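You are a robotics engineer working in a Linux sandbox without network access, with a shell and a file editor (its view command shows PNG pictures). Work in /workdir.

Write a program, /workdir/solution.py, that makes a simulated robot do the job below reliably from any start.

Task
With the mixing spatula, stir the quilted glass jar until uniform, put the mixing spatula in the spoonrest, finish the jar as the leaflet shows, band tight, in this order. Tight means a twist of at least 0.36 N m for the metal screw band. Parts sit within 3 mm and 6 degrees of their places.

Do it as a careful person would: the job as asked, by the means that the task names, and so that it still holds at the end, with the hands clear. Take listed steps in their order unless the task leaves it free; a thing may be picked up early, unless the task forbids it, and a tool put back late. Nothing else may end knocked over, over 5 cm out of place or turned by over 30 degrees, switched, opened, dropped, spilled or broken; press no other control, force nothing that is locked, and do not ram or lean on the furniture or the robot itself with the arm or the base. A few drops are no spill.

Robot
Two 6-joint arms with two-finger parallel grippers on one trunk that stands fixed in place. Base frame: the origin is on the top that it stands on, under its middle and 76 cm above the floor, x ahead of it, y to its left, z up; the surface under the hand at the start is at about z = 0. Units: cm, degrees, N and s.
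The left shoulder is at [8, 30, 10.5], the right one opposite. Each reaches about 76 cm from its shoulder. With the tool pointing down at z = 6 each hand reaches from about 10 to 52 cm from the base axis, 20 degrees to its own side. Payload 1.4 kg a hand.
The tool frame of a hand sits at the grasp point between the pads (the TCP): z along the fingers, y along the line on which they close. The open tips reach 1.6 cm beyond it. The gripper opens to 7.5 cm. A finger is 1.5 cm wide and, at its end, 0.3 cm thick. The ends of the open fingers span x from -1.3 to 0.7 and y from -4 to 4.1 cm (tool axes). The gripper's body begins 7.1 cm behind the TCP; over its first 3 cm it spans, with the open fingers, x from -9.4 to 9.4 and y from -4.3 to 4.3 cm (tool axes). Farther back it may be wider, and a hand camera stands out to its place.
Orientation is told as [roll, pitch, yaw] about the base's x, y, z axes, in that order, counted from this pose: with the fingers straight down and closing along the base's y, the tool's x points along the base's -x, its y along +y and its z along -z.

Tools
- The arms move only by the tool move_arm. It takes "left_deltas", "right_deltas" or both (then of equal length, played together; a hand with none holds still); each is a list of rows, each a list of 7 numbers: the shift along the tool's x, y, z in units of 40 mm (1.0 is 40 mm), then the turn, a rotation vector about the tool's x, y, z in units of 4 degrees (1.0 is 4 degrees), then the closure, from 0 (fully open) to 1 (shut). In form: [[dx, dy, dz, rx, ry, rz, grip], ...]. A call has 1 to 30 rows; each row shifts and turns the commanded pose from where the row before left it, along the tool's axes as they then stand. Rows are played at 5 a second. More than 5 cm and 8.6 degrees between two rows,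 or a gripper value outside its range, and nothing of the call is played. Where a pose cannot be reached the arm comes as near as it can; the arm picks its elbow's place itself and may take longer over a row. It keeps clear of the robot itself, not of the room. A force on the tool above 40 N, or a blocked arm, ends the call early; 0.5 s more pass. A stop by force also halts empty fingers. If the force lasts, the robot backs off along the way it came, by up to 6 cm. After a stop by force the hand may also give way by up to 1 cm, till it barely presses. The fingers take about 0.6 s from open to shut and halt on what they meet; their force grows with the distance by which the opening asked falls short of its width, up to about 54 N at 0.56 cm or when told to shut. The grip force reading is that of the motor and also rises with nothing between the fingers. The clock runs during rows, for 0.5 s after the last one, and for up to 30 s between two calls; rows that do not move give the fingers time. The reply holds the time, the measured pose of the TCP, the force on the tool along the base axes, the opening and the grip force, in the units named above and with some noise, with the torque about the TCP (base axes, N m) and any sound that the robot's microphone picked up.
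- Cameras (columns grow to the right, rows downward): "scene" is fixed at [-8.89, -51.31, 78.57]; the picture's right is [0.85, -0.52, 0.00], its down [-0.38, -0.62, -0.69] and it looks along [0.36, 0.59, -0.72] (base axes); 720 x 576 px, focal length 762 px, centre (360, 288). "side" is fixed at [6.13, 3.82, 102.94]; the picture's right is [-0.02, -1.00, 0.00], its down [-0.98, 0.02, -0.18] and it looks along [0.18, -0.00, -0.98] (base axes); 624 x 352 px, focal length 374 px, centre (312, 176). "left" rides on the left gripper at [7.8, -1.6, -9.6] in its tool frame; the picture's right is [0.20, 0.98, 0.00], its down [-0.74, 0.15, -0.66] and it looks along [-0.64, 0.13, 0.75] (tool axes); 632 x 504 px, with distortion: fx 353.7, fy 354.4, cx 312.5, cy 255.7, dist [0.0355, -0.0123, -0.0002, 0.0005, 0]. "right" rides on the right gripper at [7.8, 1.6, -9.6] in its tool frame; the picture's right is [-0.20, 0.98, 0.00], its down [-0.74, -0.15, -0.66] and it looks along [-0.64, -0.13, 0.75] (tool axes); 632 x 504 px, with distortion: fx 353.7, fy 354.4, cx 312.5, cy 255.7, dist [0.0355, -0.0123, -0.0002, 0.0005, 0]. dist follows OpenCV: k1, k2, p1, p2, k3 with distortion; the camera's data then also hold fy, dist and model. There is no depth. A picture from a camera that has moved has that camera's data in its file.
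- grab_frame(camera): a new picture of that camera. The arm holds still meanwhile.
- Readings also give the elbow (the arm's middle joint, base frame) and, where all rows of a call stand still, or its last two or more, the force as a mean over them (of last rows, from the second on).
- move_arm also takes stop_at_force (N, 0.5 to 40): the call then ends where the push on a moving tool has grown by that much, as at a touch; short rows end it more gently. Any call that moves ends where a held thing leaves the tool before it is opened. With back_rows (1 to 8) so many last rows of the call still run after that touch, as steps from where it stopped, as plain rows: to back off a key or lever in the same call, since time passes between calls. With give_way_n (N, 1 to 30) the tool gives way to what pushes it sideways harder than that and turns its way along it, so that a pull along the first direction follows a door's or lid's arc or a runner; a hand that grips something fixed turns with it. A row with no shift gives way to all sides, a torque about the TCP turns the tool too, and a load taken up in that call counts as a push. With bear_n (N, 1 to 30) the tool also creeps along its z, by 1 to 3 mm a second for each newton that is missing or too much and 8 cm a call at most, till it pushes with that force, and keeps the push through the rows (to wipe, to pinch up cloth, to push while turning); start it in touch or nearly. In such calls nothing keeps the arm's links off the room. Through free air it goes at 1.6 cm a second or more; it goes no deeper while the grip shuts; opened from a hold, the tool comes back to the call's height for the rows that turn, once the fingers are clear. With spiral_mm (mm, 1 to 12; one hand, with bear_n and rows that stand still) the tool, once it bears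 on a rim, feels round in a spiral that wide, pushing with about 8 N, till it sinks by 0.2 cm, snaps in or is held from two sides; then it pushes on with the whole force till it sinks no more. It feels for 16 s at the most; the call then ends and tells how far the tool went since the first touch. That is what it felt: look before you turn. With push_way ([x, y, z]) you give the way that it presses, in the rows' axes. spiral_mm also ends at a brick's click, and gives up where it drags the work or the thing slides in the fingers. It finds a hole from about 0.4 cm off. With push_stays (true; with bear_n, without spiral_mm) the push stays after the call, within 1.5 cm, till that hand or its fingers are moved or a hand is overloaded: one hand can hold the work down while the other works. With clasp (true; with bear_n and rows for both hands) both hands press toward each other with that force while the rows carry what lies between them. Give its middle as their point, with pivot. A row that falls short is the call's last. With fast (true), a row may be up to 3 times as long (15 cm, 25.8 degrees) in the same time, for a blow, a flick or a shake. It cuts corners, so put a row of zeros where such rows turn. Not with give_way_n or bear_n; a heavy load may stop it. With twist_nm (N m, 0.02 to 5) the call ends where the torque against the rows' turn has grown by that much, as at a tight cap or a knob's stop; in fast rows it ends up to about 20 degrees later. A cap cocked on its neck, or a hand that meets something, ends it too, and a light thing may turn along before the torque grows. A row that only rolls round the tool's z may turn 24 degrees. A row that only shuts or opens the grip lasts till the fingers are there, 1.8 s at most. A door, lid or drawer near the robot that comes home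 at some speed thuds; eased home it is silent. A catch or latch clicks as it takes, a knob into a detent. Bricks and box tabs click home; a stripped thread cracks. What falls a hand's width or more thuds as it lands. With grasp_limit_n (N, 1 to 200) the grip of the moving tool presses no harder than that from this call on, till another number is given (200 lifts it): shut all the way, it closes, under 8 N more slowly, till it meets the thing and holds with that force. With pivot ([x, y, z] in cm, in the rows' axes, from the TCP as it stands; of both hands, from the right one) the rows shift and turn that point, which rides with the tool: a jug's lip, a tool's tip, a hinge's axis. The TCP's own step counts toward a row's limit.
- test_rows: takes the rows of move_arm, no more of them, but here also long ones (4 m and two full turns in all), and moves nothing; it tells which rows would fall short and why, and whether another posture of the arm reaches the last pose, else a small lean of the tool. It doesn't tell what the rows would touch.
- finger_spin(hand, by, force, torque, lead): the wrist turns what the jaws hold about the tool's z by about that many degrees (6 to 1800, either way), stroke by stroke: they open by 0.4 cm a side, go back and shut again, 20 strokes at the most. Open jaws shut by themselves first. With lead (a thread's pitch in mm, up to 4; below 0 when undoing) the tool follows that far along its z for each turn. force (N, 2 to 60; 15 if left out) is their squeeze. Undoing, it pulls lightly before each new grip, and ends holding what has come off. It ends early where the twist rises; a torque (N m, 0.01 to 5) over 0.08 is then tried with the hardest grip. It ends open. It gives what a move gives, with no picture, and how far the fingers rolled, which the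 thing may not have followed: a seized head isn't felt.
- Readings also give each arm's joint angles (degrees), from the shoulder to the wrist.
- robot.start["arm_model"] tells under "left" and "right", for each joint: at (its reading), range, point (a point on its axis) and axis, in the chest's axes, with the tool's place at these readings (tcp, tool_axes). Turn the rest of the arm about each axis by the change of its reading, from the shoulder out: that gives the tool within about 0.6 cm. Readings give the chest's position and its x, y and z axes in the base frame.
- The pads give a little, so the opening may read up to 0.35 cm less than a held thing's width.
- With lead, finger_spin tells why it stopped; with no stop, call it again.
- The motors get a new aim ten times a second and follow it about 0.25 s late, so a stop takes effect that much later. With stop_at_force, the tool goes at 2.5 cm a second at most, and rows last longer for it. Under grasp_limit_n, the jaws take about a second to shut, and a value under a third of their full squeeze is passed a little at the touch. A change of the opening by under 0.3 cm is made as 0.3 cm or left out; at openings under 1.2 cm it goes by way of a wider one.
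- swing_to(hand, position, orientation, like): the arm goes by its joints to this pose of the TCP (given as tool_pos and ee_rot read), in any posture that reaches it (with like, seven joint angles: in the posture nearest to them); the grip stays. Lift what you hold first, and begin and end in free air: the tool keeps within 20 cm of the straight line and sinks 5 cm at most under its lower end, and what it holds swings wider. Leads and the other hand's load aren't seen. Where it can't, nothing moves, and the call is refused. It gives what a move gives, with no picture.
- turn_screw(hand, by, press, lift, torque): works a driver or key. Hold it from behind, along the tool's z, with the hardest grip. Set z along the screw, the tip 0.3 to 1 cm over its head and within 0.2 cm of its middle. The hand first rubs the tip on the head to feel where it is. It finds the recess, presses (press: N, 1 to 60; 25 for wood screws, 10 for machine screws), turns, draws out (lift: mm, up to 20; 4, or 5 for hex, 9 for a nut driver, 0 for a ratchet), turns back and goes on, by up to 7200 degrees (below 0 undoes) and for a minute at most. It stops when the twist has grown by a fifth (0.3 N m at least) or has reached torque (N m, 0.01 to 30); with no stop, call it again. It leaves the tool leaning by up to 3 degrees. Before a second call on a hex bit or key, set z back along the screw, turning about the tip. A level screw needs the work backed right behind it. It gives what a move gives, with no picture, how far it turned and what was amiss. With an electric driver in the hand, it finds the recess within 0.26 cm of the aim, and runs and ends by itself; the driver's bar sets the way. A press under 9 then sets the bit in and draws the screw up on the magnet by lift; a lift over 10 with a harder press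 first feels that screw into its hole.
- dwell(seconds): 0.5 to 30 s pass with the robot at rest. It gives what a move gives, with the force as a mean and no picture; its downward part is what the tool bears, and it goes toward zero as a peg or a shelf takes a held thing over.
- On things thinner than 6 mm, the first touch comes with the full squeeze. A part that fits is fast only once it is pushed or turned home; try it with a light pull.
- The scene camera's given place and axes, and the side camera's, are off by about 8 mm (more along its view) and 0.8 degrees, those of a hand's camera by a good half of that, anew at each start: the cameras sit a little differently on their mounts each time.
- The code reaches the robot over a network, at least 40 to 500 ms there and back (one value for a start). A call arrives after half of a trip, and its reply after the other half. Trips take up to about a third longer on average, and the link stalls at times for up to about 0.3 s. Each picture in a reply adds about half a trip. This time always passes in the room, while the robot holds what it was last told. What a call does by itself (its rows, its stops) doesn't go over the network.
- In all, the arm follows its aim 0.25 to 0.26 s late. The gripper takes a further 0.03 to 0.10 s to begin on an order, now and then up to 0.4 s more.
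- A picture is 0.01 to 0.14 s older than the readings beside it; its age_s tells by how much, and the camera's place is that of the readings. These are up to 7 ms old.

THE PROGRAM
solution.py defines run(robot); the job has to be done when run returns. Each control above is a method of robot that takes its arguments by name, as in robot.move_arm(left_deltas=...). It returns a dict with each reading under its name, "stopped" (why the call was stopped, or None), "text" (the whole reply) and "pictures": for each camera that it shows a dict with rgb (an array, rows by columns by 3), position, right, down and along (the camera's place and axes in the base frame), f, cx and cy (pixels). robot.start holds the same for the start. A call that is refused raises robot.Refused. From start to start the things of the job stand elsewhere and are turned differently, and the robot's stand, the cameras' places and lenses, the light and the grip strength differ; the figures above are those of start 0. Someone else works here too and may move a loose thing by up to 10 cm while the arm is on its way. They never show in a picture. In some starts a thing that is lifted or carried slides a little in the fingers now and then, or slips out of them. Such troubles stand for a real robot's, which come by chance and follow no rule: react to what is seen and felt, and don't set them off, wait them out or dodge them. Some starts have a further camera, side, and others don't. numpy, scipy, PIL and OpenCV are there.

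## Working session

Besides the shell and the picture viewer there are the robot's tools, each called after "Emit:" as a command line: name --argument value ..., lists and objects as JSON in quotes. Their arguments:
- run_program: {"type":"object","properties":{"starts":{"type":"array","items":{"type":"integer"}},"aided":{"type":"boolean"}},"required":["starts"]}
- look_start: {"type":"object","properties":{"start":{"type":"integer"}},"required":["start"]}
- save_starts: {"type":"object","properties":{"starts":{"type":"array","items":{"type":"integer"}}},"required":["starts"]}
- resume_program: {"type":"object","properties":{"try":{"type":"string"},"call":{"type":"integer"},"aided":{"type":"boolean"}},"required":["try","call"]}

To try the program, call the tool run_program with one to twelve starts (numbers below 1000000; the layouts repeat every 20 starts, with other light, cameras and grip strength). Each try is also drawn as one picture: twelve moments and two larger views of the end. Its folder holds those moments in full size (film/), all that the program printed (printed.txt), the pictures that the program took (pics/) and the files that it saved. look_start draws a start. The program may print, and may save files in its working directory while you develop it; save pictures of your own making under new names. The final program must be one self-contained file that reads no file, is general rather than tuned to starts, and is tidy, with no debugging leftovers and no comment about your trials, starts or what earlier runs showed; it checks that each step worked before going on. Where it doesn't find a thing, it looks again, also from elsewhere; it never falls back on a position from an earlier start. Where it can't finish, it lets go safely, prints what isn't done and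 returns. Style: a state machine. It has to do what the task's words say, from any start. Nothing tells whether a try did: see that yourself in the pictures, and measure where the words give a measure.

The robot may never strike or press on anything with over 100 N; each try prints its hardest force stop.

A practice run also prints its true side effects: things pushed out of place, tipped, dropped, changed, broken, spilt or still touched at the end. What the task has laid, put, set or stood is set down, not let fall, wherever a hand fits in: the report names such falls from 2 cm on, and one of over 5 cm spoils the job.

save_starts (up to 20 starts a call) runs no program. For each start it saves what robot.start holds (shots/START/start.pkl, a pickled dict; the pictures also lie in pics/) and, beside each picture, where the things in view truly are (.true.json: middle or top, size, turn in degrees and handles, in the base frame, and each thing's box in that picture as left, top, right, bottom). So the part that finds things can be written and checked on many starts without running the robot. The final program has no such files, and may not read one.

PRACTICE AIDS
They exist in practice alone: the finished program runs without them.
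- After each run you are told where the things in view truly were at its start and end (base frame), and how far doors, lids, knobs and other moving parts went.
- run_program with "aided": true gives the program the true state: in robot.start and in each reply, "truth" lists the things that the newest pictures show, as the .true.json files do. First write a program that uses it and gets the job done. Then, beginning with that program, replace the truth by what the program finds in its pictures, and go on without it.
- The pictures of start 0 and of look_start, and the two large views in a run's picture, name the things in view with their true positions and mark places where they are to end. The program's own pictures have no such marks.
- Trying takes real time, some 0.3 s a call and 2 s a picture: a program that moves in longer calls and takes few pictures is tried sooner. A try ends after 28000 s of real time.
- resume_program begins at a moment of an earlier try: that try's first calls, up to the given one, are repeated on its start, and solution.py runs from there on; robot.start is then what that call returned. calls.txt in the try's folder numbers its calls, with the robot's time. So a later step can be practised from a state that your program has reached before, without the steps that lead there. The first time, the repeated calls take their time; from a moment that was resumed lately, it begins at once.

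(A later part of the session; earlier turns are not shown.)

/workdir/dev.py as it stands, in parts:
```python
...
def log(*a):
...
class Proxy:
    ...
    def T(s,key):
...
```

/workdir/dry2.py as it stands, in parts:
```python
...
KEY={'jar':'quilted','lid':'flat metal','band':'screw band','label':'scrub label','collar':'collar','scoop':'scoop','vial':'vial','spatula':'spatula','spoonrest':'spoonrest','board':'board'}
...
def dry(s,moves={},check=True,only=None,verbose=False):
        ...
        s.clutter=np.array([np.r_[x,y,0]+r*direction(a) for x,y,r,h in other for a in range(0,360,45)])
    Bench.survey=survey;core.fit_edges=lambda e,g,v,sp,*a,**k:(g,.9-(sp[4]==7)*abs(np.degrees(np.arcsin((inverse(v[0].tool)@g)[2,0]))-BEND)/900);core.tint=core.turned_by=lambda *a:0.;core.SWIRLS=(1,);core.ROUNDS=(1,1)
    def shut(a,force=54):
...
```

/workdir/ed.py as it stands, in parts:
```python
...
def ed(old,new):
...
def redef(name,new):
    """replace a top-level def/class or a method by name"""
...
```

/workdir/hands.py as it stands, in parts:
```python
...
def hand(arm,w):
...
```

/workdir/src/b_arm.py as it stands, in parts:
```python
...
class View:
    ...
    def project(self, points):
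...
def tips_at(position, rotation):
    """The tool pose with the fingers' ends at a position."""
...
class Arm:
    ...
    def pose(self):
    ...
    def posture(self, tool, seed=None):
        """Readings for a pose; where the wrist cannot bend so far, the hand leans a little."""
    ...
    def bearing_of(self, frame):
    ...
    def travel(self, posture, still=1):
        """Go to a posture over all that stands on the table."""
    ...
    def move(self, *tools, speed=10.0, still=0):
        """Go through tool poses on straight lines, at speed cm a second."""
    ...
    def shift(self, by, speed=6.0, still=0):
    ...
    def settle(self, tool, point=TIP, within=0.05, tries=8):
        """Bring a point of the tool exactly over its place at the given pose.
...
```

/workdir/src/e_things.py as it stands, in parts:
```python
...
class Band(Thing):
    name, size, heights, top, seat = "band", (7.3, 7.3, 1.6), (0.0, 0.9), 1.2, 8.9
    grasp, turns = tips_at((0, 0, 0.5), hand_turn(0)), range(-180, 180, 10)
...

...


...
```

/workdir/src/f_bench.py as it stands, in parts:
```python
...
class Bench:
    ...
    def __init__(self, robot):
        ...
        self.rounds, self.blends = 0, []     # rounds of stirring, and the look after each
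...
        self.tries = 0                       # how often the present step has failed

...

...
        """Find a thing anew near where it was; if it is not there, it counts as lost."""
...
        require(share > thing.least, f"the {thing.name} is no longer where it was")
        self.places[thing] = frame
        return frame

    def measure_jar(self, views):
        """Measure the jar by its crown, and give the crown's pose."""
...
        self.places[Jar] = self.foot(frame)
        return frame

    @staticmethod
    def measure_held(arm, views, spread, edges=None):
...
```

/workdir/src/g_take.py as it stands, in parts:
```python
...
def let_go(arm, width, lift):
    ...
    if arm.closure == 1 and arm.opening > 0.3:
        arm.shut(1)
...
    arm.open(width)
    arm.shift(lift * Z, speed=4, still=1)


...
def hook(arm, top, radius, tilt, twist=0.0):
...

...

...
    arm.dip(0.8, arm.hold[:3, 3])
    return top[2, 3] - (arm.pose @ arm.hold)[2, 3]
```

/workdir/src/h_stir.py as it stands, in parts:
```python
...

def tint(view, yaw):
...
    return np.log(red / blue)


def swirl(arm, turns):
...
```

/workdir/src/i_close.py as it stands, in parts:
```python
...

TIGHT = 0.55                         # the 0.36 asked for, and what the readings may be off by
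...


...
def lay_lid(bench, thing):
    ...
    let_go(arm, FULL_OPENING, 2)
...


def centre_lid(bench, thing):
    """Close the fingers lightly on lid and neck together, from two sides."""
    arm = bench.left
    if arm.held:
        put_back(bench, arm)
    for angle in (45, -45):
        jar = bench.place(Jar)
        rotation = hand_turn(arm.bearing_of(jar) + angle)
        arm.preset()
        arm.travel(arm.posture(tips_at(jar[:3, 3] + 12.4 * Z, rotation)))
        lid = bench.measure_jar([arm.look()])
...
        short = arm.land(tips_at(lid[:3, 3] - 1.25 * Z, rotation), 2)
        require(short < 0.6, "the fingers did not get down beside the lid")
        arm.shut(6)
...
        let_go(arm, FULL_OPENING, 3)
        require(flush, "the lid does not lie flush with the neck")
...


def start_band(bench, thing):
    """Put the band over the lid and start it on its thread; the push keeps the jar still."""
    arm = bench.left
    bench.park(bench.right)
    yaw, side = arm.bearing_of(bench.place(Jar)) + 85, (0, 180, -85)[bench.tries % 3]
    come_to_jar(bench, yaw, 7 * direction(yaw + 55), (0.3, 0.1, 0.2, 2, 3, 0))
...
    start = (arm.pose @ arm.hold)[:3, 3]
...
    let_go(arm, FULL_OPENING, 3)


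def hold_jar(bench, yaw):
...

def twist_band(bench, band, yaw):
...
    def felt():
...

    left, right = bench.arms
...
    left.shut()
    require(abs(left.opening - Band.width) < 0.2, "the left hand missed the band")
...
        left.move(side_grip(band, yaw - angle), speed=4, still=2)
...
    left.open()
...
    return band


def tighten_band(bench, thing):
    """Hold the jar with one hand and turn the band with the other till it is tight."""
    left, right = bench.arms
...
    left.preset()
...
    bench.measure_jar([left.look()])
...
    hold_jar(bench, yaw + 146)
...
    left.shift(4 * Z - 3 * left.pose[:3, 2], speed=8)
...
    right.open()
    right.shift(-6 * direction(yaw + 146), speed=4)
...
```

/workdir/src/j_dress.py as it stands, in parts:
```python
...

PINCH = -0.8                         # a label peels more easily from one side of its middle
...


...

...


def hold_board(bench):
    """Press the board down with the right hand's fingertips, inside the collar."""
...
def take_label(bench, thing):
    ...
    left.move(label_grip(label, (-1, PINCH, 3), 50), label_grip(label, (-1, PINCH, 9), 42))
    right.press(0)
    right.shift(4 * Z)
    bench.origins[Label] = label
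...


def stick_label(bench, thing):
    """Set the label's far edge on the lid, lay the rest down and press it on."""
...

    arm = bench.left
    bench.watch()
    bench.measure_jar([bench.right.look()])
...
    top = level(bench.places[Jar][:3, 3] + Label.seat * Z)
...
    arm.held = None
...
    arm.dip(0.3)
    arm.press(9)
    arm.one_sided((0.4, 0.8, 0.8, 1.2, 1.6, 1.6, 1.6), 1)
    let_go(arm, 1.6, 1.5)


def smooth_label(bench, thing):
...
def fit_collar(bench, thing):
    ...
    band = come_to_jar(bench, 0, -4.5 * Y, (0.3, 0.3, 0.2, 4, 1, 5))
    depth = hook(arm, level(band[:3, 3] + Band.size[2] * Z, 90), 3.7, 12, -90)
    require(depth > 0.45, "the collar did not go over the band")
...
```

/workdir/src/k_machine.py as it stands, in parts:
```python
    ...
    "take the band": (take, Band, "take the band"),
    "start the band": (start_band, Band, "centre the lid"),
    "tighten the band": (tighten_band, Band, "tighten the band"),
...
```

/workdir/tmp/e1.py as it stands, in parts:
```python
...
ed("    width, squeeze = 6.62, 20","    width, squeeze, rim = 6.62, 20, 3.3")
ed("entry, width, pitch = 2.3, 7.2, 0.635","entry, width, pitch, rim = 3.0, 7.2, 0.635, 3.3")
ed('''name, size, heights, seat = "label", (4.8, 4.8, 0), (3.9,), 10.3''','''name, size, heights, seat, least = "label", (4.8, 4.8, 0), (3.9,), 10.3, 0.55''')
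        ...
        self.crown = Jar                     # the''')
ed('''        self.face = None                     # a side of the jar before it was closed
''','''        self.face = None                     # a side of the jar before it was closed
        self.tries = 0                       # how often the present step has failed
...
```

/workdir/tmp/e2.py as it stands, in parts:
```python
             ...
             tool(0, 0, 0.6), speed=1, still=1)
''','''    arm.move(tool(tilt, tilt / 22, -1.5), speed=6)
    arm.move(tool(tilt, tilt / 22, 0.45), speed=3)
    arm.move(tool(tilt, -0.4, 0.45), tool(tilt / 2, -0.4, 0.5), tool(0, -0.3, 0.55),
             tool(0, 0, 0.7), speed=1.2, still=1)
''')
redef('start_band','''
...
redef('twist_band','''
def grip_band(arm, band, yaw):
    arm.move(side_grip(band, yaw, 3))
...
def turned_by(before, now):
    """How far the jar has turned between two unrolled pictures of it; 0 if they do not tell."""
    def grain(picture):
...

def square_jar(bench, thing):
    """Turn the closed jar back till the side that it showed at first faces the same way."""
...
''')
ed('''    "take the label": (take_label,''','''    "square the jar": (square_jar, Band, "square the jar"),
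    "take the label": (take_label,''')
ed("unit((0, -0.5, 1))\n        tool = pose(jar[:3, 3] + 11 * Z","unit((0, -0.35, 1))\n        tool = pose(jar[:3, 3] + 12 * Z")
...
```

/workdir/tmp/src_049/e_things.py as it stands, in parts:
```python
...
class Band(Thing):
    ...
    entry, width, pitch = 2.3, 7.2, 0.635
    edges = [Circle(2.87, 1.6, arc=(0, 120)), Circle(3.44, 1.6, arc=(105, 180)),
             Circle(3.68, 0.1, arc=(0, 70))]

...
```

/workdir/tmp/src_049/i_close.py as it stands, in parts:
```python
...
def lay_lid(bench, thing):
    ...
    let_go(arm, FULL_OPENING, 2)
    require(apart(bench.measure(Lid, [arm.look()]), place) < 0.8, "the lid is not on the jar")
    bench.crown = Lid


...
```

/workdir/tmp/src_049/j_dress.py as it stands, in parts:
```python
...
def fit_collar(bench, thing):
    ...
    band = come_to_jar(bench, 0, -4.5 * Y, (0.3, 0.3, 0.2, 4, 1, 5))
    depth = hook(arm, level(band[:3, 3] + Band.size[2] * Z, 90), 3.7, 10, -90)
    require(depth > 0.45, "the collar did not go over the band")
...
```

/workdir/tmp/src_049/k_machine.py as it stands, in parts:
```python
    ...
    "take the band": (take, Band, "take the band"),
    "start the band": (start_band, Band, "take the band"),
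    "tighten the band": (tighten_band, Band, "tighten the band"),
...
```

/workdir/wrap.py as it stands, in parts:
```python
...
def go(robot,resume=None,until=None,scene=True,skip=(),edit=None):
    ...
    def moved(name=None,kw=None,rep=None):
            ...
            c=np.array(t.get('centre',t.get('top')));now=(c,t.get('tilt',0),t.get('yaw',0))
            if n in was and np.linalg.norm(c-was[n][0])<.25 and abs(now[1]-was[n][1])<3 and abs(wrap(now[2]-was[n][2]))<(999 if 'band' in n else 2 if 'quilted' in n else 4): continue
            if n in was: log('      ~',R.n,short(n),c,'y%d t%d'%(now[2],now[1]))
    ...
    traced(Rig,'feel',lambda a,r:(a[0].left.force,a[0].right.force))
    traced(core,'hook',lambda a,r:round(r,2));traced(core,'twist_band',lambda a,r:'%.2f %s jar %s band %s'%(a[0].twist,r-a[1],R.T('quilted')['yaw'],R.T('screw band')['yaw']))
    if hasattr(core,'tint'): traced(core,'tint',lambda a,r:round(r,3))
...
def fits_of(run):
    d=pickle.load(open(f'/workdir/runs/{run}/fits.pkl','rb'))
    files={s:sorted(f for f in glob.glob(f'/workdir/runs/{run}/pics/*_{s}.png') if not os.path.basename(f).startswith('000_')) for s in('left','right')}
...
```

```bash
cd /workdir && cat > tmp/e3.py <<'E'
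import sys; sys.path.insert(0,'/workdir')
from ed import *
ed('''    edges = [Circle(2.87, 1.6, arc=(0, 120)), Circle(3.44, 1.6, arc=(105, 180)),
             Circle(3.68, 0.1, arc=(0, 70))]''','''    edges = [Circle(2.83, 1.6, arc=(0, 120)), Circle(3.37, 1.44, arc=(80, 180), tube=0.14),
             Circle(3.56, 0.19, arc=(0, 85), tube=0.12), Flanks((3.52, 0.5), (3.52, 1.3))]''')
ed('''"band", (7.3, 7.3, 1.6), (0.0, 0.9), 1.2, 8.9''','''"band", (7.3, 7.3, 1.6), (0.0, 0.9), 1.2, 8.9''')
ed("entry, width, pitch, rim = 3.0, 7.2, 0.635, 3.3","entry, width, pitch, rim, least = 3.0, 7.2, 0.635, 3.3, 0.45")
ed('''        arm.shut(1)
''','''        arm.shut(1)
        arm.open(arm.opening + 0.1)
''')
redef('measure','''
    def measure(self, thing, views, doubt=0.35, beside=(), height_doubt=0.25):
        """Find a thing anew near where it was; if it is not there, it counts as lost."""
        spread = (doubt, doubt, height_doubt, 0, 0, 4 * (len(thing.yaws) > 1))
        frame, share = locate([*thing.edges, *beside], self.places.pop(thing), views, spread)
        require(share > thing.least, f"the {thing.name} is no longer where it was")
        self.places[thing] = frame
        return frame
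''')
redef('measure_jar','''
    def measure_jar(self, views):
        """Measure the jar by its crown, and give the crown's pose."""
        self.places[self.crown] = shifted(self.places.pop(Jar), (self.crown.seat + self.proud) * Z)
        frame = self.measure(self.crown, views, height_doubt=0.15 + 0.1 * (self.crown is Jar))
        self.places[Jar] = self.foot(frame)
        return frame
''')
ed('''        self.face = None                     # a side of the jar before it was closed
''','''        self.axis = None                     # where the jar stood before the lid hid its rim
        self.proud, self.twist = 0.0, 0.0    # how high the band stands over its seat, and how tight
''')
ed("    bench.face = yaw, unrolled(view, yaw)\n","")
redef('unrolled','')
redef('tint','''
def tint(view, yaw):
    """How brown the top of the contents is, on the near side of the jar in the left hand."""
    outward = np.array([-direction(yaw + angle) for angle in range(-50, 50)])
    points = apply(view.tool, 0.8 * Z) + 2.75 * outward - np.arange(2.2, 4.8, 0.05)[:, None, None] * Z
    red, _, blue = sample(view.rgb, view.project(points)).mean((0, 1))
    return np.log(red / blue)
''')
redef('turned_by','');redef('square_jar','');redef('grip_band','')
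ed('''    "square the jar": (square_jar, Band, "square the jar"),\n''','')
ed('''(start_band, Band, "take the band")''','''(start_band, Band, "centre the lid")''')
ed('''    arm.move(tool(tilt, tilt / 22, -1.5), speed=6)
    arm.move(tool(tilt, tilt / 22, 0.45), speed=3)
    arm.move(tool(tilt, -0.4, 0.45), tool(tilt / 2, -0.4, 0.5), tool(0, -0.3, 0.55),
             tool(0, 0, 0.7), speed=1.2, still=1)
''','''    slack, depth = tilt / 22, tilt / 25
    arm.move(tool(tilt, slack, -1.5), speed=6)
    arm.move(tool(tilt, slack, depth), speed=3)
    arm.move(tool(tilt, -0.4, depth), tool(tilt / 2, -0.4, depth), tool(0, -0.3, depth),
             tool(0, 0, depth + 0.1), speed=1.2, still=1)
''')
ed("3.7, 10, -90)","3.7, 12, -90)")
ed('''    require(apart(bench.measure(Lid, [arm.look()]), place) < 0.8, "the lid is not on the jar")
    bench.crown = Lid
''','''    lid = bench.measure(Lid, [arm.look()])
    require(apart(lid, place) < 1.2, "the lid is not on the jar")
    bench.crown, bench.axis, bench.table = Lid, jar, lid[2, 3] - Lid.seat
    bench.places[Jar] = bench.foot(lid)
''')
redef('centre_lid','''
def centre_lid(bench, thing):
    """Close the fingers lightly on lid and neck together, from two sides."""
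    arm = bench.left
    if arm.held:
        put_back(bench, arm)
    for angle in (45, -45):
        jar = bench.place(Jar)
        rotation = hand_turn(arm.bearing_of(jar) + angle)
        arm.preset()
        arm.travel(arm.posture(tips_at(jar[:3, 3] + 12.4 * Z, rotation)))
        lid = bench.measure_jar([arm.look()])
        if apart(lid, bench.axis) < 1.6 and angle > 0:
            lid[:2, 3] = (lid[:2, 3] + bench.axis[:2, 3]) / 2
        short = arm.land(tips_at(lid[:3, 3] - 1.25 * Z, rotation), 2)
        require(short < 0.6, "the fingers did not get down beside the lid")
        arm.shut(6)
        flush, clamp = abs(arm.opening - Lid.width) < 0.2, arm.pose
        let_go(arm, FULL_OPENING, 3)
        require(flush, "the lid does not lie flush with the neck")
    bench.axis = bench.places[Jar]
    lid = inverse(clamp) @ bench.measure_jar([arm.look()])
    require(abs(lid[1, 3]) < 0.2 + 0.05 * bench.tries, "the lid has slid aside")
''')
redef('start_band','''
def start_band(bench, thing):
    """Put the band over the lid and start it on its thread; the push keeps the jar still."""
    arm = bench.left
    bench.park(bench.right)
    yaw, side = arm.bearing_of(bench.place(Jar)) + 85, (0, 180, -85)[bench.tries % 3]
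    come_to_jar(bench, yaw, 7 * direction(yaw + 55), (0.3, 0.1, 0.2, 2, 3, 0))
    rim = level(bench.places[Jar][:3, 3] + Lid.seat * Z, yaw + side)
    require(hook(arm, rim, 3.45, 19, -side) > 0.52, "the band did not go over the lid")
    arm.press(12, arm.hold[:3, 3])
    start = (arm.pose @ arm.hold)[:3, 3]
    arm.move(level(start - Band.pitch / 9 * Z, yaw - 40) @ inverse(arm.hold), speed=4, still=1)
    bench.crown, bench.proud = Band, 0.55
    let_go(arm, FULL_OPENING, 3)
''')
redef('twist_band','''
def twist_band(bench, band, yaw):
    """One stroke on the band, in shorter steps as it gets tight; gives its middle as felt."""
    def felt():
        across = left.pose[:3, 1] * (1, 1, 0)
        return band + across * (across @ (apply(left.pose, 0.8 * Z) - band))

    left, right = bench.arms
    left.move(side_grip(band, yaw, 3))
    left.move(side_grip(band, yaw), speed=3)
    left.shut()
    require(abs(left.opening - Band.width) < 0.2, "the left hand missed the band")
    band, angle = felt(), 0
    while angle < STROKE and bench.twist < TIGHT:
        angle = min(STROKE, angle + (13 if bench.twist < 0.2 else 4))
        left.move(side_grip(band, yaw - angle), speed=4, still=2)
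        bench.twist = max(bench.twist, (left.torque[2] - right.torque[2]) / 2)
    bench.proud = max(0, bench.proud - Band.pitch * angle / 360)
    band = felt()
    left.open()
    left.move(side_grip(band, yaw - angle), side_grip(band, yaw - angle, 3), speed=4)
    return band
''')
redef('tighten_band','''
def tighten_band(bench, thing):
    """Hold the jar with one hand and turn the band with the other till it is tight."""
    left, right = bench.arms
    jar, yaw = bench.place(Jar), side_yaw(bench)
    left.preset()
    left.travel(left.posture(tips_at(jar[:3, 3] + 13 * Z, hand_turn(left.bearing_of(jar) + 45))))
    bench.measure_jar([left.look()])
    band = bench.places[Jar][:3, 3] + (Band.seat + 1.1) * Z
    left.travel(left.posture(side_grip(band + 6 * Z, yaw, 6)))
    hold_jar(bench, yaw + 146)
    for _ in range(14):
        if bench.twist < TIGHT:
            band = twist_band(bench, band, yaw)
    left.shift(4 * Z - 3 * left.pose[:3, 2], speed=8)
    right.move(level(band, WIND_UP) @ pose(-band) @ right.target, speed=2, still=1)
    right.open()
    right.shift(-6 * direction(yaw + 146), speed=4)
    require(bench.twist >= TIGHT, "the band does not get tight")
''')
ed('''what the readings may be off by
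''','''what the readings may be off by
STROKE = 63                          # the hands meet if the left one turns much farther
WIND_UP = 3                          # how far the jar creeps round in the other hand
''')
# label
ed('''def hold_board(bench):''','''def measure_label(arm, view, pinched):
    """See how the label stands in the hand: peeling creases it in front of the fingertips."""
    bent = [view.tool @ pinched @ pose(0, turn(-bend * Y)) @ pose(0.8 * X) for bend in range(-10, 66, 15)]
    fits = [fit_edges(Label.front, guess, [view], (0.2, 0.1, 0.12, 4, 7, 0)) for guess in bent]
    label, share = max(fits, key=lambda fit: fit[1])
    arm.held, arm.hold = Label if share > 0.62 else None, inverse(view.tool) @ label
    require(arm.held, "the label is not in the hand")


def hold_board(bench):''')
ed('''    hanging = pose(apply(left.pose, TIP), label[:3, :3] @ turn(12 * Y)) @ pose((1.3, -aside, -0.2))
    left.held, left.hold, bench.origins[Label] = Label, inverse(left.pose) @ hanging, label
    right.press(0)
    right.shift(4 * Z)
''','''    right.press(0)
    right.shift(4 * Z)
    bench.origins[Label] = label
    bench.crease = inverse(left.pose) @ pose(apply(left.pose, CREASE), label[:3, :3]) @ pose(-aside * Y)
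    measure_label(left, left.look(), bench.crease)
''')
ed('''from one side of its middle
''','''from one side of its middle
CREASE = TIP + 0.3 * Z               # where it bends, in the tool's frame
''')
ed('''        self.tries = 0  ''','''        self.crease = None                   # the pose of the label's crease in the hand
        self.tries = 0  ''')
redef('stick_label','''
def stick_label(bench, thing):
    """Set the label's far edge on the lid, lay the rest down and press it on."""
    def hovering(height):
        label = bench.places[Jar][:3, 3] + (2.35, 0, Label.seat + height)
        return pose(label, turn(slope * Y)) @ pose(-2.4 * X) @ inverse(arm.hold)

    arm = bench.left
    bench.watch()
    bench.measure_jar([bench.right.look()])
    slope = np.clip(np.degrees(np.arcsin(arm.hold[2, 0])), 2, 10)
    arm.travel(arm.posture(hovering(1.8), arm.goal), still=2)
    for height in (0.9, 0.6):
        _, (own, other) = bench.both_views()
        measure_label(arm, own, bench.crease)
        label, share = fit_edges(Label.front, arm.pose @ arm.hold, [other], (0.2, 0.1, 0.1, 2, 2, 0))
        if share > Label.least:
            arm.hold = inverse(arm.pose) @ label
        arm.move(hovering(height), speed=2)
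        arm.settle(hovering(height), arm.hold[:3, 3])
    top = level(bench.places[Jar][:3, 3] + Label.seat * Z)
    arm.dip(apply(arm.pose, CREASE)[2] - top[2, 3] - 0.1)
    x, y, _ = apply(inverse(top) @ arm.pose, CREASE)
    arm.held = None
    arm.move(label_grip(top, (x, y, 0.1), 85), speed=3, still=1)
    arm.dip(0.3)
    arm.press(9)
    arm.one_sided((0.4, 0.8, 0.8, 1.2, 1.6, 1.6, 1.6), 1)
    let_go(arm, 1.6, 1.5)
''')
E
python tmp/e3.py && python - <<'E'
s=open('/workdir/dry2.py').read()
s=s.replace("core.fit_edges=lambda e,g,v,sp,*a,**k:(g,.9);","core.fit_edges=lambda e,g,v,sp,*a,**k:(g,.9-(sp[4]==7)*abs(np.degrees(np.arcsin((inverse(v[0].tool)@g)[2,0]))-BEND)/900);").replace("ST=dict(STATES)","ST=dict(STATES);BEND=-2")
open('/workdir/dry2.py','w').write(s)
s=open('/workdir/wrap.py').read()
s='\n'.join(l for l in s.split('\n') if 'turned_by' not in l).replace("traced(core,'twist_band',lambda a,r:r)","traced(core,'twist_band',lambda a,r:'%.2f %s jar %s band %s'%(a[0].twist,r-a[1],R.T('quilted')['yaw'],R.T('screw band')['yaw']))")
s=s.replace("abs(wrap(now[2]-was[n][2]))<4:","abs(wrap(now[2]-was[n][2]))<(999 if 'band' in n else 2 if 'quilted' in n else 4):")
open('/workdir/wrap.py','w').write(s)
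E
python dry2.py 8 14
```

```text
8 {} t 454 calls 184 stir/hands -0.1@swirl:92; tighten band/joint 0.8@tighten_band:120; tighten band/hands -0.0@twist_band:97; take label/collar 0.0@hold_board:29; stick label on/joint 0.6@stick_label:89; take collar/vial 0.6@pick_up:22
14 {} t 458 calls 185 stir/hands -0.0@swirl:92; tighten band/joint 0.8@tighten_band:117; tighten band/hands -0.0@twist_band:97; take label/collar 0.0@hold_board:29; stick label on/joint 0.6@stick_label:89; take collar/vial 0.6@pick_up:22
```

```bash
cd /workdir && python - <<'E'
from ed import *
ed('''    require(bench.twist >= TIGHT, "the band does not get tight")''','''    require(bench.twist >= TIGHT, "the band does not get tight")
    require(bench.proud < 0.25, "the band binds before it is down")''')
E
for s in 12 15 16 17 18 19 5 14; do echo -n "$s: "; grep -v '^#\|find' runs/056_start$s/log.txt | sed -n '/== take the lid/,$p' | grep -c '~.*spoonrest\|~.*spatula'; done; grep -v '^#\|find' runs/056_start18/log.txt | sed -n '/== lay the spatula/,/== take the lid/p' | cut -c1-120; grep '~.*spoonrest\|~.*spatula' runs/056_start14/log.txt | tail -8;  grep '~.*spoonrest\|~.*spatula' runs/056_start18/log.txt | tail -8; python - <<'E'
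from wrap import *
ims=[]
for s in (18,14,16,12,19,5):
    fits,V=fits_of(f'056_start{s}');f=[f for f in fits if f['name']=='spatula'][-1]
    ims+=[V[f['views'][0]].rgb[:,:,::-1]]
cv2.imwrite('tmp/a.png',cv2.resize(np.vstack([np.hstack(ims[:3]),np.hstack(ims[3:])]),None,fx=.7,fy=.7))
E
```

```text
12: 0
15: 0
16: 0
17: 0
18: 20
19: 0
5: 0
14: 0
== lay the spatula in the spoonrest call 92 t 171.8 05:26:08
   fit 26 spoonrest  ['r97'] [41.97 -8.45 -0.48] y88 t0 q0.88 d0.19 T [42.0, -7.5, 0.4] 
   fit 27 spatula _held ['r97'] [41.95 -8.81  6.45] y88 t0 q0.63 d0.08 T [41.8, -7.8, 7.0] 2
   land 101 [0.14 0.01 0.21]
   shut 103 1.18 [-1.2 -0.4  0.9]
      ~ 104 spatula [41.2 -7.2  0.7] y91 t3
      ~ 104 spoonrest [41.2 -7.4  0.4] y-89 t0
      ~ 104 spoonrest [41.2 -7.4  0.6] y-89 t0
      ~ 105 spatula [41.6 -7.3  0.7] y90 t2
      ~ 105 spoonrest [41.6 -7.5  0.4] y-91 t0
      ~ 105 spoonrest [41.6 -7.5  0.6] y-91 t0
   fit 28 spatula  ['r106'] [41.55 -7.92  0.88] y88 t0 q0.65 d0.98 T [41.6, -7.4, 0.7] 3
== take the lid call 107 t 200.0 05:26:57
      ~ 82 spatula [ 22.9 -16.3   0.3] y19 t0
      ~ 108 spatula [ 22.9 -16.3   0.3] y9 t0
      ~ 155 spatula [42.7 -7.   0.8] y89 t2
      ~ 296 spoonrest [41.8 -6.3  0.6] y-92 t0
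      ~ 340 spoonrest [41.8 -6.1  0.4] y-92 t0
      ~ 356 spatula [42.3 -7.4  0.7] y92 t0
      ~ 393 spoonrest [41.9 -5.9  0.6] y-93 t0
      ~ 413 spoonrest [41.9 -5.8  0.4] y-93 t0
      ~ 433 spatula [42.4 -7.1  0.7] y92 t1
      ~ 468 spoonrest [41.9 -5.6  0.6] y-93 t0
      ~ 489 spoonrest [41.9 -5.5  0.4] y-93 t0
```

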